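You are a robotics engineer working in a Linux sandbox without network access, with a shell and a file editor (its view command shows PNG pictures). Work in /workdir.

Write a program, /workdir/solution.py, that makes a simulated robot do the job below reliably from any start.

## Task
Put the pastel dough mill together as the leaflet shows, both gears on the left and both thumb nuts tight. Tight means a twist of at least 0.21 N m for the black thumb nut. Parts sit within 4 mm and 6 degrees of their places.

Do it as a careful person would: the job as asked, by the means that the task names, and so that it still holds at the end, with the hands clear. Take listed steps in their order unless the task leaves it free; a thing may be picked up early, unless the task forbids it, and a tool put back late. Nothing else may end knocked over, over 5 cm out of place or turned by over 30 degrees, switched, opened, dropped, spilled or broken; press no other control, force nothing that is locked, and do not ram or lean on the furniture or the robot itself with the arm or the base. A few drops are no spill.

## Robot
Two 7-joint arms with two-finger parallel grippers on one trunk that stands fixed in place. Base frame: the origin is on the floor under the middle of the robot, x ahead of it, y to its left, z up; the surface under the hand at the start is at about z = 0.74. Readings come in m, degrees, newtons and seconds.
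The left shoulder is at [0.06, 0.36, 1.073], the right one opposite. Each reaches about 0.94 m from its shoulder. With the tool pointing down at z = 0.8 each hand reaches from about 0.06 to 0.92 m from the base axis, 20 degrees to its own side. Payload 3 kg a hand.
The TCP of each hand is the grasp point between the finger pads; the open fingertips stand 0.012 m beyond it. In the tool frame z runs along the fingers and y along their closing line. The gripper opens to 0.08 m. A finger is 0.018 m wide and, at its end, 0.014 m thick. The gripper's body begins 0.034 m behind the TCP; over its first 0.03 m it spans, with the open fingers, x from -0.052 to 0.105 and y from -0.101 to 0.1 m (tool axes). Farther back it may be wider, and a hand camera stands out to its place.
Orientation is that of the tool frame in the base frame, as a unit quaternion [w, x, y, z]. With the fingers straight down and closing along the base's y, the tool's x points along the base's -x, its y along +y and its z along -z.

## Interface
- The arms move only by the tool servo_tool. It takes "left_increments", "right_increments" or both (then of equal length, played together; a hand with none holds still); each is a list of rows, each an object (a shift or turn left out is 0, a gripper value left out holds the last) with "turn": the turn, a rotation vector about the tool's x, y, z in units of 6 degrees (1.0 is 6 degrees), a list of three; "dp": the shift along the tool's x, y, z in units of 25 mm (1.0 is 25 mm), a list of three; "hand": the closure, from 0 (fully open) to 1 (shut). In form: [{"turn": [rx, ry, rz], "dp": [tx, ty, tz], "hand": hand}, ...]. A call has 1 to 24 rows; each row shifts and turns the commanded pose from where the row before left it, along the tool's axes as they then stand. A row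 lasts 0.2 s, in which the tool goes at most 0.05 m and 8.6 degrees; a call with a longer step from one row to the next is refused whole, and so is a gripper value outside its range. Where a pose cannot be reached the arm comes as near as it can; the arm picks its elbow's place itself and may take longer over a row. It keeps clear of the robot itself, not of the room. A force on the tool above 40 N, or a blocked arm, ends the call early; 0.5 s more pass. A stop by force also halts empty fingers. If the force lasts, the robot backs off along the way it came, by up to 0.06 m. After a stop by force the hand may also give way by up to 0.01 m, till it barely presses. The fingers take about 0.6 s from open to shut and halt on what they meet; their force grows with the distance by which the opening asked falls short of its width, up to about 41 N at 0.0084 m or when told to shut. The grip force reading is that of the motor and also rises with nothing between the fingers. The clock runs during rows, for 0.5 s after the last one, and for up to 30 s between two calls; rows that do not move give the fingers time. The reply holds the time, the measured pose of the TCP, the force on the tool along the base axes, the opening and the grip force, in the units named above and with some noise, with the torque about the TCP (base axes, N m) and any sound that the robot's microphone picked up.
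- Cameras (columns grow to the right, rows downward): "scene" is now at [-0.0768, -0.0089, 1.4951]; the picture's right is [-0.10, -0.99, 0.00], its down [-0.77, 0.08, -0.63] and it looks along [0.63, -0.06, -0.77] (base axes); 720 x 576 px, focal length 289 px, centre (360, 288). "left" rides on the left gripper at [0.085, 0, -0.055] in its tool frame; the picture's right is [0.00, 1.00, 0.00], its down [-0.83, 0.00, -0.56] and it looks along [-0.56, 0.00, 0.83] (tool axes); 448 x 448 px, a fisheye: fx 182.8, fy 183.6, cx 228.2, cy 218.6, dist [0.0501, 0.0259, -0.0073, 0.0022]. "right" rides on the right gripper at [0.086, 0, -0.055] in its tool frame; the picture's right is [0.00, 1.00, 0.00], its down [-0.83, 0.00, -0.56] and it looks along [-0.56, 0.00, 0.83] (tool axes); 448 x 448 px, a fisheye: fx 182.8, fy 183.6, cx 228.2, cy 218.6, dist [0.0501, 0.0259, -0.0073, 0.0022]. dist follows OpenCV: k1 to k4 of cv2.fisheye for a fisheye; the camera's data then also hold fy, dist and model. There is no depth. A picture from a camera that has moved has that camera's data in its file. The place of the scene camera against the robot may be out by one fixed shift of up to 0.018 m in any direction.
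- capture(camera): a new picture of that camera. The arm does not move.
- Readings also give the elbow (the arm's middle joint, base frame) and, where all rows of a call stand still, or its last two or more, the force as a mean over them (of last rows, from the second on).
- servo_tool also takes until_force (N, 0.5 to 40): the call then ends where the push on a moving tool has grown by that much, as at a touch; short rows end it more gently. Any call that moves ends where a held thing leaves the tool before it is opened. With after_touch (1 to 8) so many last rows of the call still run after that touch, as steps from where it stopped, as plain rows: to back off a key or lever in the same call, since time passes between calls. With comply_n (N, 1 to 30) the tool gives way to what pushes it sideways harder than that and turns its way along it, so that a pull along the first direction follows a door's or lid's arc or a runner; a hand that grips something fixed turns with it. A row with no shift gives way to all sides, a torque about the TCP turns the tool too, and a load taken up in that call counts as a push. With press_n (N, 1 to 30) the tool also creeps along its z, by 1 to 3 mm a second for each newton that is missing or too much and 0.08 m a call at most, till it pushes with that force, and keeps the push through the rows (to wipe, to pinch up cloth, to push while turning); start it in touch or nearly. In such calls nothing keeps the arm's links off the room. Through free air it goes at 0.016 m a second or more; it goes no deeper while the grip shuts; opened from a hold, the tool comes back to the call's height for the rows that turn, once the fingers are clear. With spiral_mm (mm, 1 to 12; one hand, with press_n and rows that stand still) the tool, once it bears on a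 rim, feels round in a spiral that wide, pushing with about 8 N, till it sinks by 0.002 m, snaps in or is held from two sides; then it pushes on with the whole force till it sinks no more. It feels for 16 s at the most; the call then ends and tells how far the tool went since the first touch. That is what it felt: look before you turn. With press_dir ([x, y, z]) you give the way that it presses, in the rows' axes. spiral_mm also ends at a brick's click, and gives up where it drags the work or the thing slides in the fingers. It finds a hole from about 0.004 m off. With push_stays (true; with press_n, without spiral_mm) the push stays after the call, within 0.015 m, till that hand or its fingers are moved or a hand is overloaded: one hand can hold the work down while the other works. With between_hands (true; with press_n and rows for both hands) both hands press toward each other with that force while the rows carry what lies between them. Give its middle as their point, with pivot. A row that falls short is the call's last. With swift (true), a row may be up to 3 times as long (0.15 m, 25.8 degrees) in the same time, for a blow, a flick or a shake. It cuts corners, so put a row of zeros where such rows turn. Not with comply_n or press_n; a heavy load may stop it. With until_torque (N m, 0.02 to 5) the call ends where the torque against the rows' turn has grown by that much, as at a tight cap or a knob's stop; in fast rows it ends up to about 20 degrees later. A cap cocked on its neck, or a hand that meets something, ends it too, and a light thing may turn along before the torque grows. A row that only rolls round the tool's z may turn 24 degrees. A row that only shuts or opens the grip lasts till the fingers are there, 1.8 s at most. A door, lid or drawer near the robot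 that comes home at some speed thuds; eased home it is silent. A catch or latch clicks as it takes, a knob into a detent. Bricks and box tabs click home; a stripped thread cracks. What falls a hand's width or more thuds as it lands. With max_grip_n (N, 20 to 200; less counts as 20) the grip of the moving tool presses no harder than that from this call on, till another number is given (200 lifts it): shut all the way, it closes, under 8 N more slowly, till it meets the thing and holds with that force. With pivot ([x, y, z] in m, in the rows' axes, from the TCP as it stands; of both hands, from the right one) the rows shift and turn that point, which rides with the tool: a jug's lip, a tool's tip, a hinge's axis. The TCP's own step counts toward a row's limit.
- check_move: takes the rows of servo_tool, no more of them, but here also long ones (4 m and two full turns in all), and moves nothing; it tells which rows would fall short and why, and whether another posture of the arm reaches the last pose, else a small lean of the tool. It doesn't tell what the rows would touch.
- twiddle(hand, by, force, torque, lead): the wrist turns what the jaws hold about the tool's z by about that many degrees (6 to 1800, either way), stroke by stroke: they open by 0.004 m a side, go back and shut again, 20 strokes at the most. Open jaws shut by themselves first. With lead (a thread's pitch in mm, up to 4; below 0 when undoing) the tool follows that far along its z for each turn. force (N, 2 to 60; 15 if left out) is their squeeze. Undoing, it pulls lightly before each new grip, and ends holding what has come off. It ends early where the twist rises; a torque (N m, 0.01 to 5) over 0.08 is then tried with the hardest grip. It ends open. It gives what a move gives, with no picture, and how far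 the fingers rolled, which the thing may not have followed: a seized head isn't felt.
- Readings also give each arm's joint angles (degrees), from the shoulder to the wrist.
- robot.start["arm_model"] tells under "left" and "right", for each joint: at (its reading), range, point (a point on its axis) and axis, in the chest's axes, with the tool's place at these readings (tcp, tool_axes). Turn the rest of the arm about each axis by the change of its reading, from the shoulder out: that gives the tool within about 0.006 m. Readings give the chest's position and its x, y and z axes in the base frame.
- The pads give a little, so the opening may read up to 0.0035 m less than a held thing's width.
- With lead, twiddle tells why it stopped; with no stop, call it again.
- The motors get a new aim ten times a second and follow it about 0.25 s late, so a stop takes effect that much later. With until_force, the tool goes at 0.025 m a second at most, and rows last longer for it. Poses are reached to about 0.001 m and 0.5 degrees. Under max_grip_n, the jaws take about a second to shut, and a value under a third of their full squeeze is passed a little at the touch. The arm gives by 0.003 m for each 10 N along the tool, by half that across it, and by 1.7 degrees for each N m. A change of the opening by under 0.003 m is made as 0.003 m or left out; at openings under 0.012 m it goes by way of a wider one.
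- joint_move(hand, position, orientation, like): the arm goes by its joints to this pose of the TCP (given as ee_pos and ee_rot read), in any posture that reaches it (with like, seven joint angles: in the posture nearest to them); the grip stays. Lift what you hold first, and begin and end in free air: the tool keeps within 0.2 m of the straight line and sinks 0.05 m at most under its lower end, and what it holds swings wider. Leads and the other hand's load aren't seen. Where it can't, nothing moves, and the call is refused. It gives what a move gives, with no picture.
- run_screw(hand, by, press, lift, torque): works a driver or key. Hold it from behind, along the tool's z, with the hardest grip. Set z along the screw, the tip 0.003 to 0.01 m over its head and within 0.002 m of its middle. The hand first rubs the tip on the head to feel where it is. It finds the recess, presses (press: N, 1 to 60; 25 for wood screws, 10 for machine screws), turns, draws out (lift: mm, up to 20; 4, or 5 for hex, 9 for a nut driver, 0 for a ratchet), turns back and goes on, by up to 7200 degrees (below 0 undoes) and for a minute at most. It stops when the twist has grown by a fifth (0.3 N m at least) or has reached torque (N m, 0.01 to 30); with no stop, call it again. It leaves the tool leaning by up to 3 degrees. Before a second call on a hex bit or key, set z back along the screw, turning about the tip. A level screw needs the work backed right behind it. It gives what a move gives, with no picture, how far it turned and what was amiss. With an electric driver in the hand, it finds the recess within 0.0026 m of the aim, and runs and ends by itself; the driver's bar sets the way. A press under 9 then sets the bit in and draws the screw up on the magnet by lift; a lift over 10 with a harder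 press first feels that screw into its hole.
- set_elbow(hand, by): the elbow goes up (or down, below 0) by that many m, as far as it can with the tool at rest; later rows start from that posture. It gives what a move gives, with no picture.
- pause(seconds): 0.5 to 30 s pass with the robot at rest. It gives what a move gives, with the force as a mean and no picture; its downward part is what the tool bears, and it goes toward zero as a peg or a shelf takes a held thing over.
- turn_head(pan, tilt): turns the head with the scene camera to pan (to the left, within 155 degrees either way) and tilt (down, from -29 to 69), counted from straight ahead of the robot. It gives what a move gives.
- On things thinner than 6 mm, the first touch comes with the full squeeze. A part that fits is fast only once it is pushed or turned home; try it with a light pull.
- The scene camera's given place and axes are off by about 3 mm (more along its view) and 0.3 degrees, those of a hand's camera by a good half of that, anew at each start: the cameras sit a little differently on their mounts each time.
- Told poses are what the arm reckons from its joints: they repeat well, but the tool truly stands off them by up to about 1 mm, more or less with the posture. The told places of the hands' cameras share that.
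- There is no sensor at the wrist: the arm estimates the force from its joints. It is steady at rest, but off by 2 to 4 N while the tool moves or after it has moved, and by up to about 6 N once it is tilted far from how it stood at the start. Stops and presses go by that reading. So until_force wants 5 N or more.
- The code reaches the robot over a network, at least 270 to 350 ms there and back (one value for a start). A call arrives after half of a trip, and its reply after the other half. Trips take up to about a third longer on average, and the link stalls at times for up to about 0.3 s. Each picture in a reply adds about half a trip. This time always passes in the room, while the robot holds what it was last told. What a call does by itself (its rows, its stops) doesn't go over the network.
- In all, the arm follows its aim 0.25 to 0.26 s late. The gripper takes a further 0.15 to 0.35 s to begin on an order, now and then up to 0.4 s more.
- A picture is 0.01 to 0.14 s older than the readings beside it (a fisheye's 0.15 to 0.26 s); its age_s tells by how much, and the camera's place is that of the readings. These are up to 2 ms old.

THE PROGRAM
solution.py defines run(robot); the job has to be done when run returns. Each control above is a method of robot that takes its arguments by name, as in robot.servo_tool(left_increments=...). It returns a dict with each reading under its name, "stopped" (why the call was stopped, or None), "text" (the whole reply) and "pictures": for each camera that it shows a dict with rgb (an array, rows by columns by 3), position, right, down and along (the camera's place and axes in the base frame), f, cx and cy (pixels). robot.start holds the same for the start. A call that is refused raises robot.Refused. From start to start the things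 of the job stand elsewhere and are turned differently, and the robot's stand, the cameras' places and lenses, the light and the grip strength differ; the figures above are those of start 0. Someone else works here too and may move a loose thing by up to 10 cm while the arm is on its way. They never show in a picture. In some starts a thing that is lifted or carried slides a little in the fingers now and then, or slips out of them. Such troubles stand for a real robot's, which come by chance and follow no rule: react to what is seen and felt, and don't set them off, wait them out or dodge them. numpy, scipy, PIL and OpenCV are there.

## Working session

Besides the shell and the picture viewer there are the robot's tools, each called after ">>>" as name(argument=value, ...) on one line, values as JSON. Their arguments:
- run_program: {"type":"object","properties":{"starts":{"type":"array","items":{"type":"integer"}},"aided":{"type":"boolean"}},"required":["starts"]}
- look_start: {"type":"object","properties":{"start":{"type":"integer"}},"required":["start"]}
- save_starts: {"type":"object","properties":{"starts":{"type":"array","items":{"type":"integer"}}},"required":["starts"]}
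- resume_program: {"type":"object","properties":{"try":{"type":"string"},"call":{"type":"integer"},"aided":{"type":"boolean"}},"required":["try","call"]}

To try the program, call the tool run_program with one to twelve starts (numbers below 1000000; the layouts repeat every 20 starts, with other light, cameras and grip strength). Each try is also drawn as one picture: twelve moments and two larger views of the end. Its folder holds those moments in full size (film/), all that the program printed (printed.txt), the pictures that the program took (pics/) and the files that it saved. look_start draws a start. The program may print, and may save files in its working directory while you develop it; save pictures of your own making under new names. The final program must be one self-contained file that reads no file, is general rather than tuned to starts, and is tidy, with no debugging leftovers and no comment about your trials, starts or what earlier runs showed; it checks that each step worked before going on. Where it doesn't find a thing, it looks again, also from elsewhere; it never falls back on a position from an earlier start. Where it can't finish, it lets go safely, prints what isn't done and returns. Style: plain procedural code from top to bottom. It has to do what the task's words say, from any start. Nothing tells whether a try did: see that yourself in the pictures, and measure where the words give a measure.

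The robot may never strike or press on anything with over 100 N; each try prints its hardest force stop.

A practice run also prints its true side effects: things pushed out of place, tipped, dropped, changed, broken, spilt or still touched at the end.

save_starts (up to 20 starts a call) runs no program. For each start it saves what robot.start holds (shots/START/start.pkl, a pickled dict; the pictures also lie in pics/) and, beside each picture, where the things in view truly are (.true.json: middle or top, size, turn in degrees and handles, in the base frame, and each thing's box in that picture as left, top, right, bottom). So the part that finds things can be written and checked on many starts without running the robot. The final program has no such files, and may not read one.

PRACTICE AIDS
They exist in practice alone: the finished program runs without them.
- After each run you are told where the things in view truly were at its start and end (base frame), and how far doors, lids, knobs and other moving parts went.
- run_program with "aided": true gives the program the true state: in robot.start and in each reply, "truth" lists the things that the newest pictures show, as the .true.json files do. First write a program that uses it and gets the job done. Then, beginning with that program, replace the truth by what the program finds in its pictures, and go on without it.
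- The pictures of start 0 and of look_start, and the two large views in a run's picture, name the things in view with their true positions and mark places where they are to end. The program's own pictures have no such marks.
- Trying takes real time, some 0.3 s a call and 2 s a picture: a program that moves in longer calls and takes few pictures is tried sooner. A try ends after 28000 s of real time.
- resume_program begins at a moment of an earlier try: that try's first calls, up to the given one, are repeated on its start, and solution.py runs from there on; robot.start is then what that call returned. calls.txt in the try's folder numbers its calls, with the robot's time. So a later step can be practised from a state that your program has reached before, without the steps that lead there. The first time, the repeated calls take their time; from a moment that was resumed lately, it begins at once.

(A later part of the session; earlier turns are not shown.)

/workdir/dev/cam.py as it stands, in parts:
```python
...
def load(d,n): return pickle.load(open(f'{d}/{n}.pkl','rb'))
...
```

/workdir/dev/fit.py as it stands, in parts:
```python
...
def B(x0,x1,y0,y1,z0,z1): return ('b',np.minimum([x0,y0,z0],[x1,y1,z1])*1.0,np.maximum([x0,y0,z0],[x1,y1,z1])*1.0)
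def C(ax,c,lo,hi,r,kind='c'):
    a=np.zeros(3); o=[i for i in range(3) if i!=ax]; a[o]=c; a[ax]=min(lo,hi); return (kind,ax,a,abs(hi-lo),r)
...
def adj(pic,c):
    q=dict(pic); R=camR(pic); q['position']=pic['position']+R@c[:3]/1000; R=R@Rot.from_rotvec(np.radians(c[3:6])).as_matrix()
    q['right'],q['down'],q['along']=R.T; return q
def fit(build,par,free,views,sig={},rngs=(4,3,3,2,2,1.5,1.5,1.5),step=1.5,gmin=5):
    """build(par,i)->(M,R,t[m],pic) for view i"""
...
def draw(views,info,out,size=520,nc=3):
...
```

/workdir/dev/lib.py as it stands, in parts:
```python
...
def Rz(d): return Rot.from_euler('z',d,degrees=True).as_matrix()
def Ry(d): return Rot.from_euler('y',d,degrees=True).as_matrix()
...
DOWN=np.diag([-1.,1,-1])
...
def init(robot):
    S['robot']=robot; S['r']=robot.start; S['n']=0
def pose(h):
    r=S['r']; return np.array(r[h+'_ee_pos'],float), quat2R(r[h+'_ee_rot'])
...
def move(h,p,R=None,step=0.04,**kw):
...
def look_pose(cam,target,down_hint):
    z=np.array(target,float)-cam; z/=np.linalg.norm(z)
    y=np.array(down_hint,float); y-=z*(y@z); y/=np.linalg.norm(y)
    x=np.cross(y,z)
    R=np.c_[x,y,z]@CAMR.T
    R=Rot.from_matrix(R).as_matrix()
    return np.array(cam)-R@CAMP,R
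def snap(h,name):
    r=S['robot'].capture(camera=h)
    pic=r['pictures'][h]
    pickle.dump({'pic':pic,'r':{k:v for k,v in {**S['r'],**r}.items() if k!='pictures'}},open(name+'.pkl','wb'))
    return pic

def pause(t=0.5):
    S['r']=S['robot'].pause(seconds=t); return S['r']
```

View /workdir/viz/a.png

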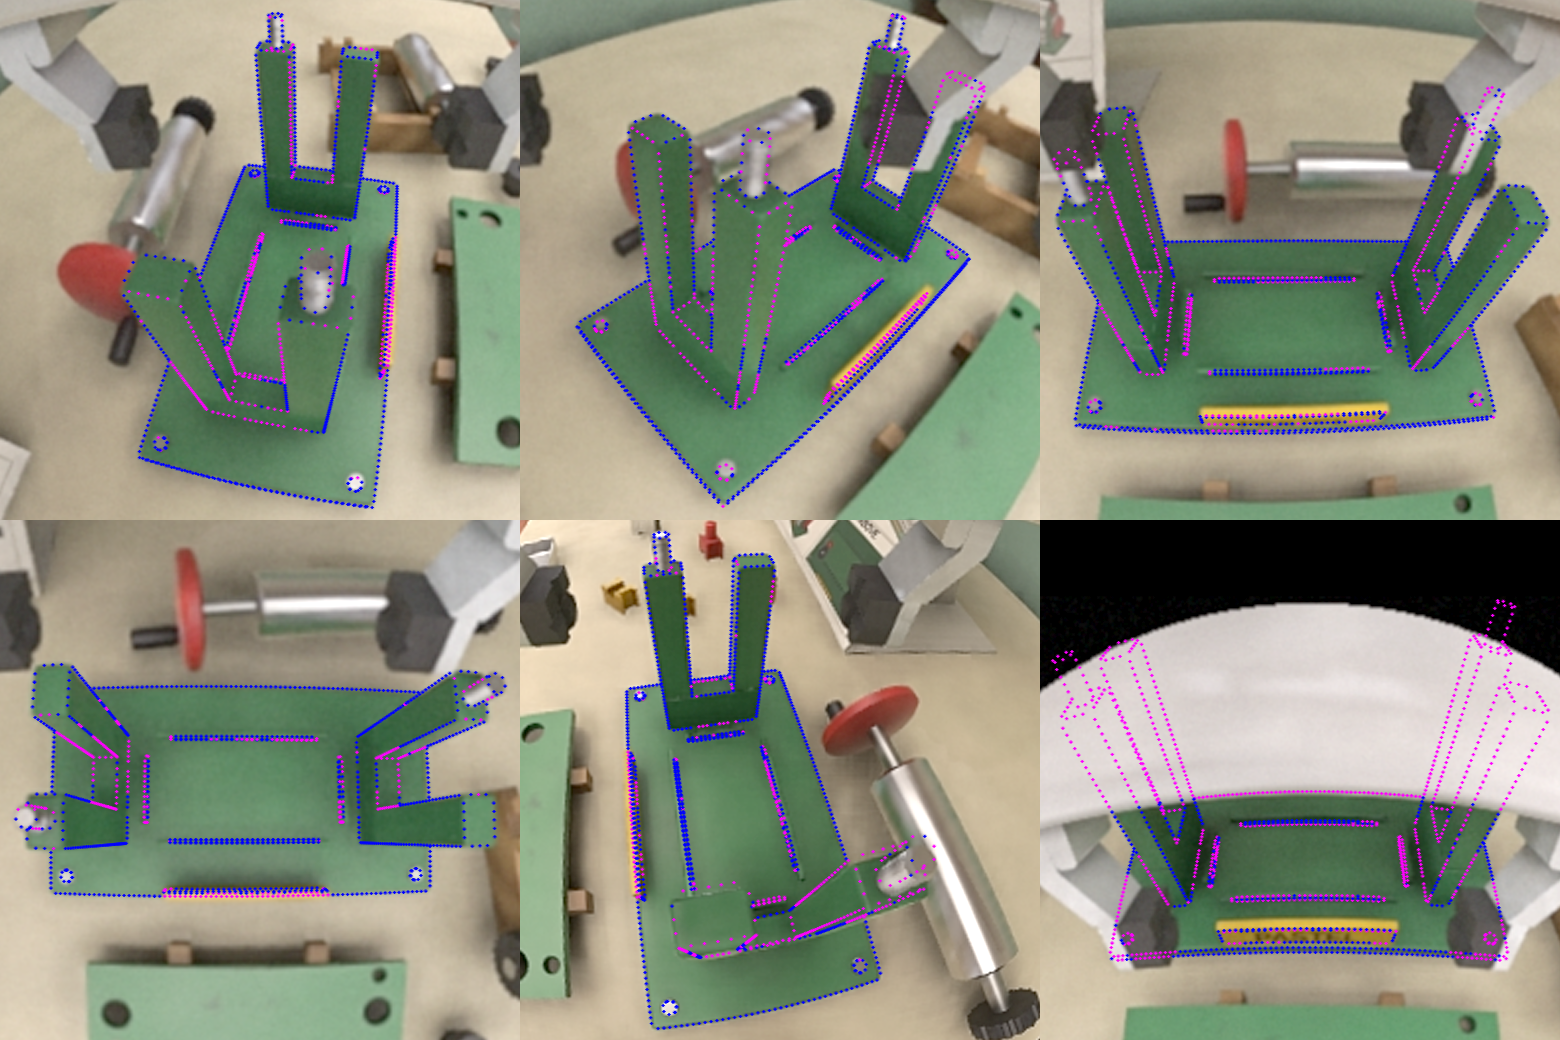

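```bash
cd /workdir; cat > dev/x4.py <<'E'
def run(robot):
    init(robot)
    truth=robot.start['truth']
    pic=robot.start['pictures']['scene']; im=pic['rgb'].astype(float)
    hsv=cv2.cvtColor(pic['rgb'],cv2.COLOR_RGB2HSV)
    m=((hsv[...,0]>15)&(hsv[...,0]<32)&(hsv[...,1]>150)&(hsv[...,2]>90)).astype(np.uint8)
    n,l,st,cen=cv2.connectedComponentsWithStats(m)
    k=1+np.argmax(st[1:,2]); u,v=cen[k]
    d=pic['along']+pic['right']*(u-pic['cx'])/pic['f']+pic['down']*(v-pic['cy'])/pic['f']
    F=pic['position']+d*(0.755-pic['position'][2])/d[2]+[0.06,0,0]; F[2]=0.74
    print('frame',F); pickle.dump(F,open('F.pkl','wb'))
    cnt=[0]
    def view(h,name,tgt,az,el,d,zs=0.95):
        dirn=np.array([np.cos(np.radians(az))*np.cos(np.radians(el)),np.sin(np.radians(az))*np.cos(np.radians(el)),-np.sin(np.radians(el))])
        p,R=look_pose(np.array(tgt)-d*dirn,tgt,[np.cos(np.radians(az)),np.sin(np.radians(az)),0.3])
        p0,R0=pose(h)
        if p0[2]<zs-0.01: move(h,[p0[0],p0[1],zs])
        if p[2]<zs-0.01: move(h,[p[0],p[1],zs],R)
        move(h,p,R)
        pause(0.5)
        snap(h,name)
    for h,s in (('left',1),('right',-1)):
        o='right' if h=='left' else 'left'
        move(o,[0.35,-s*0.45,1.05],DOWN)
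        k=0
        for az,el,d,ty in [(0,80,0.22,0),(0,60,0.2,0),(0,70,0.33,0),(-30*s,70,0.2,0),(-60*s,70,0.2,0),(-90*s,70,0.2,0),(-90*s,70,0.30,0),(-90*s,60,0.16,0.075),(-90*s,80,0.17,0.075),(-90*s,60,0.16,-0.075),(-90*s,80,0.17,-0.075),(-40*s,80,0.17,-0.075),(0,75,0.17,-0.075),(0,75,0.17,0.075),(40*s,75,0.2,0.0),(80*s,75,0.2,0.0)]:
            view(h,'f%s%d'%(h[0],k),F+[0,ty,0.09],az,el,d,0.9); k+=1
        move(h,[0.4,s*0.3,1.0],DOWN)
    move('right',[0.35,-0.45,1.05],DOWN)
    seen=set()
    for t in truth:
        if t['name'] in ('bottom bearing','spacer block','top bearing','flour pan') and t['name'] not in seen and t['centre'][0]<0.6 and t['centre'][1]-F[1]>0.2:
            seen.add(t['name'])
            for k,(az,el,d) in enumerate([(45,55,0.11),(0,50,0.11),(0,85,0.135),(-45,55,0.11),(-90,50,0.11),(-90,80,0.13)]):
                view('left','%s%d'%(t['name'].replace(' ','_'),k),np.array(t['centre'])+[0,0,0.005],az,el,d+(0.02 if t['name']=='flour pan' else 0.005),0.86 if k else 0.95)
    move('left',[0.35,0.45,1.05],DOWN)
    for t in truth:
        if t['name'] in ('top plate','black thumb nut','plain roller','hand wheel roller') and t['name'] not in seen:
            seen.add(t['name'])
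            for k,(az,el,d) in enumerate([(-45,65,0.18),(0,60,0.17),(0,85,0.2),(45,65,0.18),(90,60,0.18)]):
                if t['name']=='black thumb nut': d-=0.05; el-=8
                if t['name'] in('top plate','hand wheel roller'): d+=0.05
                view('right','%s%d'%(t['name'].replace(' ','_'),k),np.array(t['centre'])+[0,0,0.005],az,el,d,0.93)
    pickle.dump(truth,open('truth.pkl','wb'))
E
cat dev/lib.py dev/x4.py > solution.py
```

```text
(no output)
```

>>> run_program(starts=[0,7], aided=true)

```text
start 0: the program ran to its end; ended at 424 s after 316 calls; force stops 0; side effects: none; picture: runs/006_start0/film.png
truly, at the start (base frame, m): flour pan middle [0.372, 0.304, 0.751], turned -85.0 degrees; bottom bearing middle [0.49, 0.195, 0.751], turned 35.0 degrees; bottom bearing middle [0.546, 0.167, 0.751], turned 28.0 degrees; hand wheel roller middle [0.667, -0.099, 0.769], turned 97.0 degrees; spacer block middle [0.401, 0.182, 0.761], turned -156.0 degrees; spacer block middle [0.521, 0.374, 0.761], turned -116.0 degrees; plain roller middle [0.471, -0.295, 0.78], turned -78.0 degrees; top bearing middle [0.632, 0.18, 0.761], turned -107.0 degrees; top bearing middle [0.599, 0.286, 0.761], turned 8.0 degrees; top plate middle [0.429, -0.052, 0.758], turned -91.0 degrees; black thumb nut middle [0.391, -0.191, 0.752], turned -162.0 degrees; black thumb nut middle [0.369, -0.409, 0.752], turned -163.0 degrees; leaflet middle [0.797, 0.285, 0.873], turned -94.0 degrees; roller rest middle [0.511, -0.293, 0.761], turned -78.0 degrees; wooden rest middle [0.429, -0.052, 0.747], turned -91.0 degrees
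truly, at the end (base frame, m): flour pan middle [0.372, 0.304, 0.751], turned -85.0 degrees; bottom bearing middle [0.49, 0.195, 0.751], turned 35.0 degrees; bottom bearing middle [0.546, 0.167, 0.751], turned 28.0 degrees; hand wheel roller middle [0.667, -0.099, 0.769], turned 97.0 degrees; spacer block middle [0.401, 0.182, 0.761], turned -156.0 degrees; spacer block middle [0.521, 0.374, 0.761], turned -116.0 degrees; plain roller middle [0.471, -0.295, 0.78], turned -79.0 degrees; top bearing middle [0.632, 0.18, 0.761], turned -107.0 degrees; top bearing middle [0.599, 0.286, 0.761], turned 8.0 degrees; top plate middle [0.429, -0.052, 0.758], turned -91.0 degrees; black thumb nut middle [0.391, -0.191, 0.752], turned -162.0 degrees; black thumb nut middle [0.369, -0.409, 0.752], turned -163.0 degrees; wooden rest middle [0.429, -0.052, 0.747], turned -91.0 degrees; roller rest middle [0.511, -0.293, 0.761], turned -78.0 degrees
 1.1] pics []
move right [ 0.3996 -0.0527  0.93  ] err [ 0.2  0.1 -0.2] [ 0.   -0.11 -0.11] t 372.2 F [0.5, 0.0, -1.6] pics []
move right [ 0.4546 -0.052   0.9226] err [-0.5 -0.5  0.5] [-0.03  0.36  0.11] t 373.9 F [-1.7, -0.5, -1.3] pics []
move right [ 0.4134 -0.0676  0.93  ] err [-0.7  0.6 -0.2] [ 0.1  -0.2   0.32] t 378.0 F [2.9, 0.3, 0.1] pics []
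move right [ 0.4134 -0.0676  0.9036] err [ 0.7 -0.1  0.1] [-0.14  0.19 -0.22] t 379.1 F [0.5, -1.4, -0.9] pics []
move right [ 0.4141 -0.0679  0.93  ] err [0.1 0.  0.2] [-0.11 -0.04 -0.01] t 381.9 F [-1.8, -1.4, -1.2] pics []
move right [ 0.429  -0.0862  0.93  ] err [0.1 0.3 0.2] [0.08 0.11 0.08] t 383.9 F [-0.1, -0.7, -0.5] pics []
move right [ 0.429  -0.0862  0.9011] err [-1.   0.3 -0.8] [0.07 0.11 0.25] t 384.9 F [1.0, -0.5, 1.7] pics []
move right [ 0.4283 -0.086   0.93  ] err [ 0.3 -0.2 -0.3] [-0.   -0.16  0.  ] t 387.8 F [-0.4, -0.1, -1.7] pics []
move right [ 0.4002 -0.2002  0.93  ] err [-0.4 -0.7  0.8] [ 0.18 -0.15 -0.08] t 392.1 F [1.2, -0.8, -0.4] pics []
move right [ 0.4002 -0.2002  0.8093] err [0.1 0.3 0.2] [-0.07 -0.16 -0.08] t 393.7 F [-1.1, -0.9, 0.8] pics []
move right [ 0.4006 -0.2002  0.93  ] err [-0.1  0.6 -1.1] [-0.04 -0.11  0.11] t 397.1 F [-0.6, -1.9, -2.0] pics []
move right [ 0.4056 -0.191   0.93  ] err [ 0.9 -0.1  0.7] [-0.12  0.38 -0.23] t 399.1 F [-0.8, -0.8, -0.6] pics []
move right [ 0.4056 -0.191   0.8023] err [0.4 0.1 0.1] [ 0.13 -0.09  0.34] t 400.9 F [1.0, -1.5, -1.0] pics []
move right [ 0.4051 -0.191   0.93  ] err [-0.1 -0.4 -0.3] [-0.11  0.    0.  ] t 404.5 F [-1.1, -1.1, -1.9] pics []
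move right [ 0.4166 -0.191   0.93  ] err [0.3 0.  0.3] [ 0.18 -0.21 -0.32] t 406.1 F [-1.8, 1.3, -1.1] pics []
move right [ 0.4166 -0.191   0.8212] err [-0.6  0.2  0. ] [0.09 0.13 0.13] t 407.5 F [-0.3, -0.2, -0.2] pics []
move right [ 0.4162 -0.1909  0.93  ] err [ 0.6 -0.1 -0.7] [-0.09  0.   -0.13] t 410.8 F [0.2, -0.8, -2.7] pics []
move right [ 0.4002 -0.1818  0.93  ] err [ 0.1 -0.4  0.8] [-0.01  0.05 -0.03] t 413.1 F [0.7, -0.4, -1.9] pics []
move right [ 0.4002 -0.1818  0.8093] err [-0.7  0.8  0.4] [0.19 0.13 0.23] t 414.8 F [-1.7, -1.6, 4.3] pics []
move right [ 0.3996 -0.181   0.93  ] err [ 0.8 -1.1 -0.9] [-0.47 -0.07 -0.  ] t 418.2 F [-0.6, -1.1, -1.6] pics []
move right [ 0.391  -0.1826  0.93  ] err [ 0.3 -0.1  0.9] [ 0.24  0.01 -0.01] t 420.2 F [2.0, -0.9, -1.5] pics []
move right [ 0.391  -0.1826  0.8102] err [-1.  -0.1 -0.2] [-0.4   0.01  0.18] t 422.1 F [-0.2, -1.7, 0.1] pics []

start 7: the program ran to its end; ended at 389 s after 280 calls; force stops 2, the hardest at 181 N; side effects: none; picture: runs/006_start7/film.png
truly, at the start (base frame, m): flour pan middle [0.574, 0.37, 0.751], turned 100.0 degrees; bottom bearing middle [0.557, 0.214, 0.751], turned 99.0 degrees; bottom bearing middle [0.511, 0.265, 0.751], turned -175.0 degrees; hand wheel roller middle [0.646, -0.269, 0.78], turned -106.0 degrees; spacer block middle [0.485, 0.367, 0.761], turned 150.0 degrees; spacer block middle [0.626, 0.211, 0.761], turned -103.0 degrees; plain roller middle [0.576, -0.225, 0.78], turned -106.0 degrees; top bearing middle [0.365, 0.237, 0.761], turned 103.0 degrees; top bearing middle [0.422, 0.219, 0.761], turned -140.0 degrees; top plate middle [0.424, 0.086, 0.758], turned -85.0 degrees; black thumb nut middle [0.47, -0.094, 0.752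], turned 169.0 degrees; black thumb nut middle [0.432, -0.211, 0.752], turned -148.0 degrees; roller rest middle [0.613, -0.242, 0.761], turned -106.0 degrees; leaflet middle [0.809, 0.326, 0.873], turned -90.0 degrees; wooden rest middle [0.424, 0.086, 0.747], turned -85.0 degrees
truly, at the end (base frame, m): flour pan middle [0.574, 0.37, 0.751], turned 100.0 degrees; bottom bearing middle [0.557, 0.214, 0.751], turned 99.0 degrees; bottom bearing middle [0.511, 0.265, 0.751], turned -175.0 degrees; hand wheel roller middle [0.646, -0.269, 0.78], turned -106.0 degrees; spacer block middle [0.485, 0.367, 0.761], turned 150.0 degrees; spacer block middle [0.626, 0.211, 0.761], turned -103.0 degrees; plain roller middle [0.576, -0.225, 0.78], turned -106.0 degrees; top bearing middle [0.365, 0.237, 0.761], turned 103.0 degrees; top bearing middle [0.422, 0.219, 0.761], turned -140.0 degrees; top plate middle [0.424, 0.086, 0.758], turned -85.0 degrees; black thumb nut middle [0.47, -0.094, 0.752], turned 169.0 degrees; black thumb nut middle [0.432, -0.211, 0.752], turned -148.0 degrees; wooden rest middle [0.424, 0.086, 0.747], turned -85.0 degrees; roller rest middle [0.613, -0.242, 0.761], turned -106.0 degrees
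[0.3 0.4 0.2] [-0.27  0.14  0.03] t 341.8 F [1.7, -0.4, 0.4] pics []
move right [0.4084 0.0704 0.9036] err [-0.3  0.3  0.4] [ 0.14 -0.19 -0.19] t 342.9 F [0.6, -0.8, 1.5] pics []
move right [0.4084 0.0702 0.93  ] err [-0.5 -0.4  0.1] [0. 0. 0.] t 346.1 F [1.7, -0.9, 0.0] pics []
move right [0.424  0.0518 0.93  ] err [ 0.2  0.3 -0.3] [-0.07  0.27 -0.33] t 348.1 F [1.3, -0.5, -1.0] pics []
move right [0.424  0.0518 0.9011] err [-0.1  0.  -0.1] [-0.1  -0.22  0.4 ] t 349.2 F [1.2, -1.2, 0.5] pics []
move right [0.424  0.0517 0.93  ] err [ 0.2 -0.5 -0.1] [0. 0. 0.] t 352.2 F [2.3, -0.2, 0.7] pics []
move right [ 0.4792 -0.1032  0.93  ] err [-0.1  0.8  0. ] [-0.18 -0.12  0.18] t 356.4 F [1.7, -0.9, -0.3] pics []
STOP stopped in row 4 (right hand): the force on the tool passed its limit at 181 N (the readings are from after the stop); the commanded pose is now the measured one
move right [ 0.4792 -0.1032  0.8093] err [ 4.1 -0.6 21.4] [-1.31 -0.15  0.16] t 358.3 F [0.0, -1.5, 0.7] pics []
move right [ 0.4835 -0.1035  0.93  ] err [-0.6 -0.1 -0.5] [0.15 0.06 0.  ] t 361.7 F [1.7, -1.4, -1.6] pics []
move right [ 0.4846 -0.094   0.93  ] err [ 0.8  0.  -0.4] [ 0.23  0.26 -0.12] t 363.8 F [2.1, -1.1, 0.1] pics []
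move right [ 0.4846 -0.094   0.8023] err [ 0.  0. -0.] [-0.11 -0.09  0.12] t 365.5 F [1.0, 0.4, 0.6] pics []
move right [ 0.4847 -0.0939  0.93  ] err [-0.2  0.4  0.4] [ 0.   -0.    0.11] t 369.2 F [1.6, -1.5, -0.1] pics []
move right [ 0.4956 -0.094   0.93  ] err [ 0.1 -0.6  0.3] [ 0.25  0.02 -0.07] t 370.8 F [1.4, -0.8, -0.5] pics []
STOP stopped in row 3 (right hand): the force on the tool passed its limit at 78 N (the readings are from after the stop); the commanded pose is now the measured one
move right [ 0.4956 -0.094   0.8212] err [-0.4  0.9 17.8] [ 0.31  0.13 -0.41] t 372.5 F [2.7, 0.1, 0.4] pics []
move right [ 0.4956 -0.0929  0.93  ] err [-0.1 -0.4  0.6] [-0.02 -0.11  0.11] t 376.0 F [2.3, -1.4, -1.5] pics []
move right [ 0.4792 -0.0848  0.93  ] err [0.4 0.4 0.4] [-0.27  0.06  0.07] t 378.2 F [2.8, 0.9, 1.4] pics []
move right [ 0.4792 -0.0848  0.8093] err [-0.2 -0.  -1. ] [ 0.13 -0.02  0.23] t 380.0 F [1.3, -2.1, 0.7] pics []
move right [ 0.4789 -0.0848  0.93  ] err [0.2 0.1 0.7] [0. 0. 0.] t 383.6 F [1.9, -0.6, -0.7] pics []
move right [ 0.47   -0.0856  0.93  ] err [ 0.3 -0.1 -1.1] [ 0.08  0.17 -0.16] t 385.6 F [2.2, -1.7, -0.3] pics []
move right [ 0.47   -0.0856  0.8102] err [-0.7  0.1  0.8] [ 0.08  0.17 -0.  ] t 387.1 F [1.6, -1.6, 1.7] pics []
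```

```bash
cd /workdir; cat > dev/t1.py <<'E'
import sys; sys.path.insert(0,'dev')
from fit import *
import fit as FT
d=sys.argv[1]; gam=float(sys.argv[2])
def feat(pic):
    im=pic['rgb'].astype(np.float32); im=128*(im/128)**gam/gam
    return cv2.GaussianBlur(im,(0,0),0.5)
FT.feat=feat
names=['fl%d'%i for i in range(16)]+['fr%d'%i for i in range(16)]
views=[load(d,n)['pic'] for n in names]
for h in (0,16):
    st=np.array([v['rgb'] for v in views[h:h+16]]).astype(float)
    m=np.ones((448,448),np.uint8)
    m[300:]=0; m[255:,:172]=0; m[255:,290:]=0
    for v in views[h:h+16]: v['mask']=m
F=pickle.load(open(d+'/F.pkl','rb'))
def frame(p):
    M=[B(-p['bx'],p['bx'],-p['by'],p['by'],0,p['bz'])]
    for s in(-1,1):
        for t in(-1,1): M.append(B(t*p['v0'],t*p['v1'],s*p['u0'],s*p['u1'],p['bz'],p['top']))
        M.append(B(-p['v0'],p['v0'],s*p['u0'],s*p['u1'],p['bz'],p['sill']))
        M.append(C(2,[-s*p['sv'],s*p['su']],p['top'],p['st'],p['sr']))
        for t in(-1,1): M.append(C(2,[t*p['cx'],s*p['cy']],p['bz'],p['bz']+1,p['cr']))
    M.append(B(p['n0'],p['n1'],-p['ny'],p['ny'],p['bz'],p['nz']))
    return M
par=dict(x=F[0]*1000,y=F[1]*1000,yaw=0,bx=62,by=115,bz=6,v0=13.5,v1=31.5,u0=68,u1=81,top=126,sill=38,sv=22,su=75,st=143.5,sr=4,cx=51.5,cy=105,cr=3.5,n0=-61,n1=-58,ny=45,nz=20)
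for h in 'LR':
    for k in range(6): par[h+str(k)]=0
def build(p,i):
    h='R' if i>=16 else 'L'
    return frame(p),Rz(p['yaw']),np.array([p['x'],p['y'],740])/1000,adj(views[i],np.array([p[h+str(k)] for k in range(6)]))
sig={h+str(k):(1.5 if k<3 else 0.2) for h in 'LR' for k in range(6)}
par,info=fit(build,par,['x','y','yaw'],views,{'x':50,'y':50},rngs=(20,16,12,8,6,4),step=6)
par,info=fit(build,par,list(par),views,sig,step=4,rngs=(4,3,2,1.5,1.5))
pickle.dump(par,open(d+'/par.pkl','wb'))
print([round(float(np.sqrt((w*dd*dd).sum()/w.sum())),2) for uv,n,dd,w in info])
k=[7,8,9,10,12,29]
draw([views[i] for i in k],[info[i] for i in k],'viz/a.png')
E
(python3 dev/t1.py runs/006_start7 1.0 & python3 dev/t1.py runs/006_start0 2.2; wait); python3 dev/t1.py runs/006_start0 1.0
```

```text
rms 0.78804940592173 x=558.20(0.01) y=50.86(0.02) yaw=-0.09(0.01)
rms 0.3305025054249474 x=558.55(0.02) y=50.72(0.02) yaw=-0.02(0.02) bx=61.90(0.04) by=114.71(0.05) bz=6.24(0.15) v0=13.45(0.02) v1=31.48(0.02) u0=68.66(0.03) u1=81.39(0.04) top=126.90(0.15) sill=38.44(0.21) sv=21.97(0.05) su=75.07(0.06) st=143.53(0.21) sr=3.69(0.04) cx=51.40(0.06) cy=104.58(0.08) cr=3.60(0.05) n0=-57.09(0.08) n1=-57.04(0.05) ny=45.24(0.12) nz=20.49(0.32) L0=0.46(0.06) L1=1.18(0.08) L2=-1.83(0.14) L3=-0.10(0.02) L4=0.01(0.01) L5=-0.01(0.01) R0=-0.83(0.06) R1=-1.67(0.09) R2=3.44(0.15) R3=-0.15(0.02) R4=-0.02(0.01) R5=-0.13(0.01)
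[0.3, 0.29, 0.36, 0.38, 0.29, 0.34, 0.26, 0.33, 0.29, 0.35, 0.3, 0.28, 0.3, 0.28, 0.36, 0.34, 0.34, 0.42, 0.35, 0.33, 0.31, 0.41, 0.32, 0.27, 0.34, 0.34, 0.33, 0.33, 0.4, 0.37, 0.34, 0.34]
rms 1.0062858189368353 x=556.74(0.02) y=-50.16(0.03) yaw=-0.06(0.01)
rms 0.30919832339775444 x=558.11(0.02) y=-50.49(0.02) yaw=0.00(0.02) bx=62.17(0.04) by=115.11(0.06) bz=6.20(0.18) v0=13.18(0.03) v1=31.78(0.03) u0=68.52(0.05) u1=81.46(0.06) top=126.85(0.17) sill=39.28(0.33) sv=21.96(0.06) su=75.03(0.07) st=142.67(0.24) sr=3.35(0.04) cx=51.30(0.07) cy=104.79(0.09) cr=3.34(0.05) n0=-60.88(0.06) n1=-57.54(0.06) ny=44.58(0.12) nz=22.87(0.29) L0=0.07(0.07) L1=-0.24(0.09) L2=1.63(0.17) L3=-0.15(0.02) L4=0.16(0.02) L5=-0.05(0.02) R0=-2.26(0.07) R1=2.04(0.10) R2=4.29(0.17) R3=-0.20(0.02) R4=-0.03(0.02) R5=-0.04(0.02)
[0.28, 0.3, 0.31, 0.34, 0.25, 0.31, 0.3, 0.31, 0.35, 0.28, 0.29, 0.28, 0.31, 0.31, 0.25, 0.3, 0.29, 0.34, 0.32, 0.31, 0.29, 0.36, 0.31, 0.39, 0.32, 0.36, 0.37, 0.36, 0.28, 0.28, 0.23, 0.41]
rms 0.9757265725824339 x=556.92(0.01) y=-50.12(0.02) yaw=-0.11(0.01)
rms 0.3037811852384638 x=558.07(0.02) y=-50.42(0.02) yaw=0.04(0.02) bx=61.84(0.03) by=114.64(0.05) bz=6.51(0.15) v0=13.44(0.02) v1=31.49(0.02) u0=68.45(0.03) u1=81.47(0.04) top=126.52(0.14) sill=38.36(0.20) sv=21.97(0.05) su=74.86(0.06) st=142.74(0.21) sr=3.58(0.04) cx=51.20(0.06) cy=104.66(0.08) cr=3.59(0.04) n0=-61.00(5.00) n1=-58.00(5.00) ny=44.78(0.16) nz=23.51(0.79) L0=0.05(0.06) L1=-0.22(0.08) L2=1.61(0.15) L3=-0.17(0.02) L4=0.16(0.01) L5=-0.08(0.01) R0=-1.98(0.06) R1=1.84(0.08) R2=4.46(0.14) R3=-0.25(0.02) R4=-0.07(0.01) R5=-0.08(0.01)
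[0.28, 0.28, 0.24, 0.27, 0.24, 0.3, 0.27, 0.31, 0.35, 0.27, 0.3, 0.25, 0.28, 0.29, 0.24, 0.29, 0.28, 0.28, 0.26, 0.32, 0.33, 0.41, 0.33, 0.41, 0.36, 0.36, 0.39, 0.45, 0.27, 0.28, 0.25, 0.41]
```

View /workdir/viz/a.png

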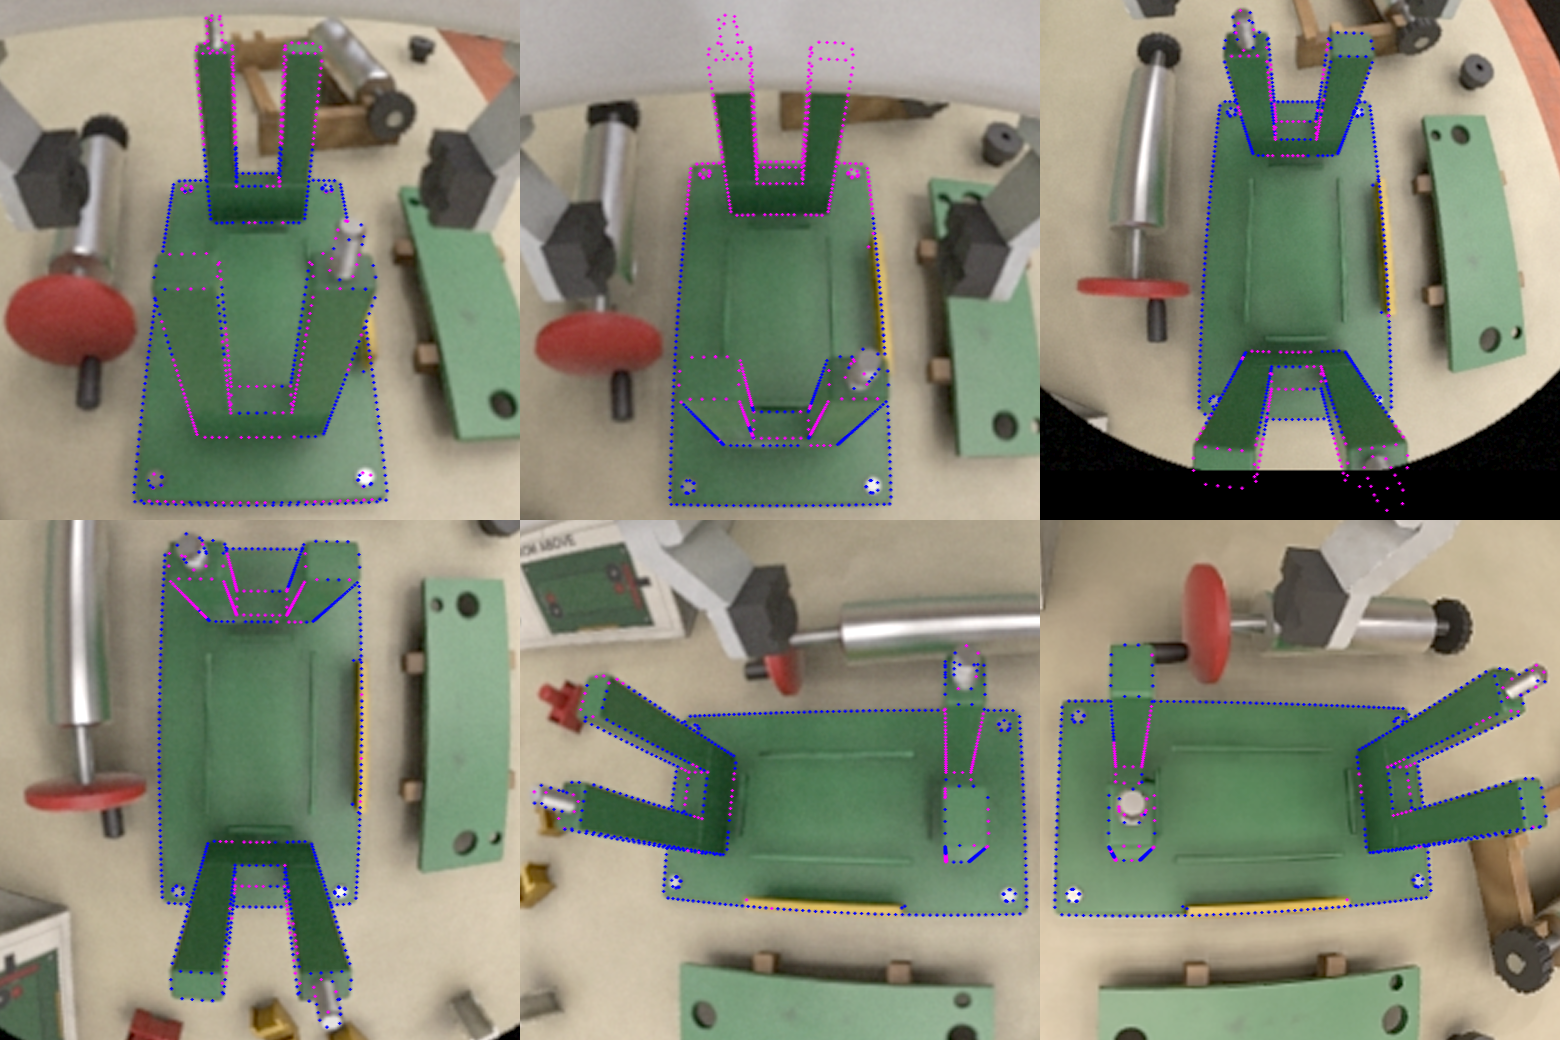

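```bash
cd /workdir; ls runs/006_start0/*.pkl runs/006_start7/*.pkl | grep -v '/f[lr][0-9]' | xargs -n1 basename | tr '\n' ' '; cat > dev/t2.py <<'E'
import sys; sys.path.insert(0,'dev')
from fit import *
import os
d=sys.argv[1]; name=sys.argv[2]
cal=pickle.load(open(d+'/par.pkl','rb')); F=pickle.load(open(d+'/F.pkl','rb'))
h='L' if name in ('bottom bearing','spacer block','top bearing','flour pan') else 'R'
views=[adj(load(d,name.replace(' ','_')+str(i))['pic'],np.array([cal[h+str(k)] for k in range(6)])) for i in range(6 if h=='L' else 5)]
t=[t for t in pickle.load(open(d+'/truth.pkl','rb')) if t['name']==name and (h=='R' or t['centre'][0]<0.6 and t['centre'][1]-F[1]>0.2)][0]
print(t)
m=np.ones((448,448),np.uint8); m[300:]=0; m[255:,:172]=0; m[255:,290:]=0
for v in views: v['mask']=m
def block(p):
    M=[B(-p['a'],p['a'],-p['n'],p['n'],p['z0'],p['z1'])]
    for s in(-1,1):
        M.append(B(-p['a'],p['a'],s*p['n'],s*p['w'],0,p['h']))
        for t in(-1,1): M.append(B(t*p['g'],t*p['a'],s*p['w'],s*p['b'],0,p['h']))
    if 'r' in p: M.append(C(2,[0,0],p['h'],p['H'],p['r']))
    return M
par=dict(x=t['centre'][0]*1000,y=t['centre'][1]*1000,yaw=t['yaw'],dz=0)
fixed=[]
if name=='bottom bearing': par.update(a=10.5,n=7,w=12.5,g=7.5,b=18,h=22,z0=0,z1=12); f=block; fixed=['z0']
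if name=='spacer block': par.update(a=10.5,n=7,w=12.5,g=7.5,b=18,h=42,z0=5,z1=33); f=block
if name=='top bearing':
    par.update(a=10.5,n=7,w=12.5,g=7.5,b=18,h=19,z0=5,H=43,r=6.5); f=lambda p:block({**p,'z1':p['h']})
if name=='top plate':
    par.update(a=92,b=29,z0=14,z1=22,hu=75,R=8.5,su=75,sv=22,r=5)
    f=lambda p:[B(-p['a'],p['a'],-p['b'],p['b'],p['z0'],p['z1'])]+[C(2,[s*p['hu'],0],p['z0'],p['z1'],p['R'],'h') for s in(-1,1)]+[C(2,[s*p['su'],s*p['sv']],p['z0'],p['z1'],p['r'],'h') for s in(-1,1)]
if name=='black thumb nut':
    par.update(R=16,r=10,z0=10,H=25,hr=4); fixed=['yaw']
    f=lambda p:[C(2,[0,0],0,p['z0'],p['r']),C(2,[0,0],p['z0'],p['H'],p['R']),C(2,[0,0],0,p['H'],p['hr'],'h')]
if name=='flour pan':
    par.update(a=55,b=28,h=22,t=1.5,fl=1.5)
    f=lambda p:[B(-p['a'],p['a'],-p['b'],p['b'],0,p['fl'])]+[B(-p['a'],p['a'],s*p['b'],s*(p['b']-p['t']),0,p['h']) for s in(-1,1)]+[B(s*p['a'],s*(p['a']-p['t']),-p['b'],p['b'],0,p['h']) for s in(-1,1)]
if name=='plain roller':
    par.update(c=6.5,L=60,R=19,r=5,g0=-91,g1=-100,G=20,e=87,z=40)
    f=lambda p:[C(0,[0,p['z']],p['c']-p['L'],p['c']+p['L'],p['R']),C(0,[0,p['z']],p['c']+p['g0'],p['c']+p['e'],p['r']),C(0,[0,p['z']],p['c']+p['g0'],p['c']+p['g1'],p['G'])]; fixed=['c']
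if name=='hand wheel roller':
    par.update(c=-17,L=60,R=19,r=5,g0=-91,g1=-100,G=20,w0=92,w1=102,W=34,z=(t['centre'][2]-0.74)*1000,tilt=t['tilt'],k1=134,kr=6,ky=0,kz=-22,roll=0)
    f=lambda p:[C(0,[0,0],p['c']-p['L'],p['c']+p['L'],p['R']),C(0,[0,0],p['c']+p['g0'],p['c']+p['w0'],p['r']),C(0,[0,0],p['c']+p['g0'],p['c']+p['g1'],p['G']),C(0,[0,0],p['c']+p['w0'],p['c']+p['w1'],p['W']),C(0,[p['ky'],p['kz']],p['c']+p['w1'],p['c']+p['k1'],p['kr'])]; fixed=['c','roll']
    par['dz']=par['z']; fixed+=['z']
else: fixed+=['dz']
for a in sys.argv[3:]:
    k,v=a.split('='); par[k]=float(v)
def build(p,i): return f(p),Rz(p['yaw'])@Ry(-p.get('tilt',0)),np.array([p['x'],p['y'],740+p['dz']])/1000,views[i]
par,info=fit(build,par,[k for k in par if k not in fixed],views,{},step=1 if 'bearing' in name or 'block' in name else 2,rngs=(3,3,2,2,1.5,1.5,1.5,1.2),gmin=3)
draw(views,info,'viz/%s.png'%name.replace(' ','_'),size=440)
E
for n in "bottom bearing" "spacer block" "top bearing" "flour pan" "top plate" "black thumb nut" "plain roller" "hand wheel roller"; do python3 dev/t2.py runs/006_start7 "$n" | tail -1 & python3 dev/t2.py runs/006_start0 "$n"; wait; done 2>&1 | grep -v '^ '; python3 -c "
import cv2,numpy as np
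cv2.imwrite('viz/a.png',np.vstack([cv2.imread('viz/%s.png'%n)[:440] for n in ['bottom_bearing','spacer_block','top_bearing']]))"
```

```text
F.pkl black_thumb_nut0.pkl black_thumb_nut1.pkl black_thumb_nut2.pkl black_thumb_nut3.pkl black_thumb_nut4.pkl bottom_bearing0.pkl bottom_bearing1.pkl bottom_bearing2.pkl bottom_bearing3.pkl bottom_bearing4.pkl bottom_bearing5.pkl flour_pan0.pkl flour_pan1.pkl flour_pan2.pkl flour_pan3.pkl flour_pan4.pkl flour_pan5.pkl hand_wheel_roller0.pkl hand_wheel_roller1.pkl hand_wheel_roller2.pkl hand_wheel_roller3.pkl hand_wheel_roller4.pkl par.pkl plain_roller0.pkl plain_roller1.pkl plain_roller2.pkl plain_roller3.pkl plain_roller4.pkl spacer_block0.pkl spacer_block1.pkl spacer_block2.pkl spacer_block3.pkl spacer_block4.pkl spacer_block5.pkl top_bearing0.pkl top_bearing1.pkl top_bearing2.pkl top_bearing3.pkl top_bearing4.pkl top_bearing5.pkl top_plate0.pkl top_plate1.pkl top_plate2.pkl top_plate3.pkl top_plate4.pkl truth.pkl F.pkl black_thumb_nut0.pkl black_thumb_nut1.pkl black_thumb_nut2.pkl black_thumb_nut3.pkl black_thumb_nut4.pkl bottom_bearing0.pkl bottom_bearing1.pkl bottom_bearing2.pkl bottom_bearing3.pkl bottom_bearing4.pkl bottom_bearing5.pkl flour_pan0.pkl flour_pan1.pkl flour_pan2.pkl flour_pan3.pkl flour_pan4.pkl flour_pan5.pkl hand_wheel_roller0.pkl hand_wheel_roller1.pkl hand_wheel_roller2.pkl hand_wheel_roller3.pkl hand_wheel_roller4.pkl par.pkl plain_roller0.pkl plain_roller1.pkl plain_roller2.pkl plain_roller3.pkl plain_roller4.pkl spacer_block0.pkl spacer_block1.pkl spacer_block2.pkl spacer_block3.pkl spacer_block4.pkl spacer_block5.pkl top_plate0.pkl top_plate1.pkl top_plate2.pkl top_plate3.pkl top_plate4.pkl truth.pkl {'name': 'bottom bearing', 'centre': [0.49, 0.195, 0.751], 'size': [0.021, 0.036, 0.022], 'yaw': 35.0,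 'tilt': 0, 'foot_top_z': [0.74, 0.762]}
rms 0.2921972066568527 x=490.25(0.02) y=194.72(0.02) yaw=34.63(0.08) a=10.36(0.03) n=6.48(0.04) w=12.49(0.05) g=7.72(0.04) b=17.84(0.04) h=21.14(0.06) z1=15.06(0.11)
rms 0.32941921029712046 x=511.17(0.03) y=265.47(0.03) yaw=-174.84(0.09) a=10.39(0.03) n=6.77(0.04) w=12.28(0.05) g=7.53(0.04) b=17.74(0.04) h=21.52(0.06) z1=15.14(0.12)
{'name': 'spacer block', 'centre': [0.401, 0.182, 0.761], 'size': [0.021, 0.036, 0.042], 'yaw': -156.0, 'tilt': 0, 'foot_top_z': [0.74, 0.782]}
rms 0.2637316792387583 x=400.95(0.02) y=181.97(0.02) yaw=-155.64(0.07) a=10.52(0.02) n=6.56(0.03) w=12.49(0.03) g=7.68(0.03) b=17.74(0.03) h=40.95(0.05) z0=6.03(0.23) z1=34.71(0.10)
rms 0.2633708494122592 x=485.34(0.02) y=367.92(0.02) yaw=149.26(0.07) a=10.49(0.03) n=6.55(0.03) w=12.50(0.03) g=7.65(0.03) b=17.75(0.03) h=41.61(0.04) z0=6.55(0.25) z1=35.03(0.10)
Traceback (most recent call last):
FileNotFoundError: [Errno 2] No such file or directory: 'runs/006_start7/top_bearing0.pkl'
{'name': 'top bearing', 'centre': [0.599, 0.286, 0.761], 'size': [0.021, 0.036, 0.043], 'yaw': 8.0, 'tilt': 0, 'foot_top_z': [0.74, 0.783]}
rms 0.24340096384094753 x=598.99(0.02) y=285.62(0.02) yaw=7.57(0.09) a=10.41(0.03) n=6.56(0.10) w=12.47(0.05) g=7.74(0.04) b=17.64(0.04) h=21.34(0.08) z0=6.31(0.24) H=40.94(0.08) r=6.97(0.03)
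{'name': 'flour pan', 'centre': [0.372, 0.304, 0.751], 'size': [0.11, 0.056, 0.022], 'yaw': -85.0, 'tilt': 0, 'foot_top_z': [0.74, 0.762]}
rms 0.316870753849799 x=371.89(0.03) y=303.69(0.04) yaw=-84.77(0.04) a=54.71(0.04) b=27.49(0.03) h=21.30(0.05) t=1.47(0.03) fl=1.50(5.00)
rms 0.28726184318237896 x=574.35(0.02) y=370.39(0.04) yaw=100.31(0.03) a=54.62(0.04) b=27.78(0.03) h=21.22(0.05) t=1.60(0.03) fl=1.50(5.00)
{'name': 'top plate', 'centre': [0.429, -0.052, 0.758], 'size': [0.184, 0.058, 0.008], 'yaw': -91.0, 'tilt': 0, 'foot_top_z': [0.754, 0.762]}
rms 0.23735227091689898 x=429.22(0.04) y=-52.80(0.05) yaw=-90.57(0.03) a=92.07(0.08) b=29.11(0.04) z0=14.70(0.28) z1=20.91(0.12) hu=75.08(0.10) R=8.71(0.07) su=75.04(0.15) sv=21.99(0.16) r=4.53(0.11)
rms 0.2274128577381972 x=424.76(0.05) y=86.96(0.05) yaw=-85.23(0.03) a=92.23(0.08) b=29.14(0.05) z0=13.28(0.28) z1=20.53(0.13) hu=75.41(0.10) R=8.49(0.07) su=75.41(0.16) sv=22.25(0.16) r=4.32(0.11)
{'name': 'black thumb nut', 'centre': [0.391, -0.191, 0.752], 'size': [0.032, 0.032, 0.025], 'yaw': -162.0, 'tilt': 0, 'foot_top_z': [0.74, 0.765]}
rms 0.32847217800950007 x=390.90(0.06) y=-191.08(0.05) R=15.62(0.04) r=10.58(0.15) z0=11.86(0.27) H=23.70(0.11) hr=4.11(0.09)
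rms 0.23101250559257644 x=470.78(0.05) y=-92.82(0.05) R=15.51(0.04) r=10.40(0.11) z0=12.61(0.26) H=24.18(0.10) hr=3.88(0.08)
{'name': 'plain roller', 'centre': [0.471, -0.295, 0.78], 'size': [0.187, 0.04, 0.04], 'yaw': -78.0, 'tilt': 0, 'foot_top_z': [0.76, 0.8]}
rms 0.3016217756474091 x=471.24(0.05) y=-295.17(0.06) yaw=-78.35(0.03) L=60.47(0.07) R=19.91(0.04) r=5.79(0.07) g0=-89.42(0.10) g1=-98.26(0.12) G=20.21(0.08) e=87.30(0.17) z=38.25(0.12)
rms 0.2812066914149355 x=576.75(0.05) y=-224.09(0.07) yaw=-105.87(0.03) L=61.41(0.08) R=19.99(0.04) r=5.75(0.09) g0=-90.47(0.12) g1=-99.08(0.15) G=19.98(0.08) e=87.10(0.19) z=38.16(0.11)
{'name': 'hand wheel roller', 'centre': [0.667, -0.099, 0.769], 'size': [0.234, 0.069, 0.069], 'yaw': 97.0, 'tilt': 4, 'foot_top_z': [0.725, 0.812]}
rms 0.2959954036718506 x=667.13(0.05) y=-99.84(0.08) yaw=97.21(0.03) dz=26.68(0.12) L=60.50(0.08) R=19.64(0.06) r=2.84(0.12) g0=-89.53(0.13) g1=-98.27(0.15) G=20.00(0.09) w0=96.30(0.11) w1=103.43(0.12) W=34.65(0.08) tilt=4.31(0.07) k1=133.65(0.41) kr=4.45(0.13) ky=1.92(0.30) kz=-21.95(0.94)
rms 0.26858470181751964 x=647.14(0.06) y=-267.99(0.09) yaw=-106.01(0.04) dz=38.99(0.12) L=60.81(0.10) R=19.82(0.06) r=2.42(0.10) g0=-89.69(0.17) g1=-98.13(0.18) G=19.63(0.09) w0=96.26(0.13) w1=102.75(0.13) W=34.18(0.09) tilt=0.20(0.07) k1=133.71(0.27) kr=3.56(0.12) ky=1.04(0.16) kz=-23.23(0.61)
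```

```bash
cd /workdir; python3 -c "
import cv2,numpy as np
a=[cv2.imread('viz/%s.png'%n) for n in ['bottom_bearing','spacer_block','top_bearing']]
cv2.imwrite('viz/a.png',np.vstack([np.hstack([x[:440,:880],x[440:,:440]]) for x in a]))
a=[cv2.imread('viz/%s.png'%n) for n in ['hand_wheel_roller','plain_roller','black_thumb_nut','flour_pan']]
cv2.imwrite('viz/b.png',np.vstack([np.hstack([x[:440,:1320]]) for x in a]))"
```

```text
(no output)
```

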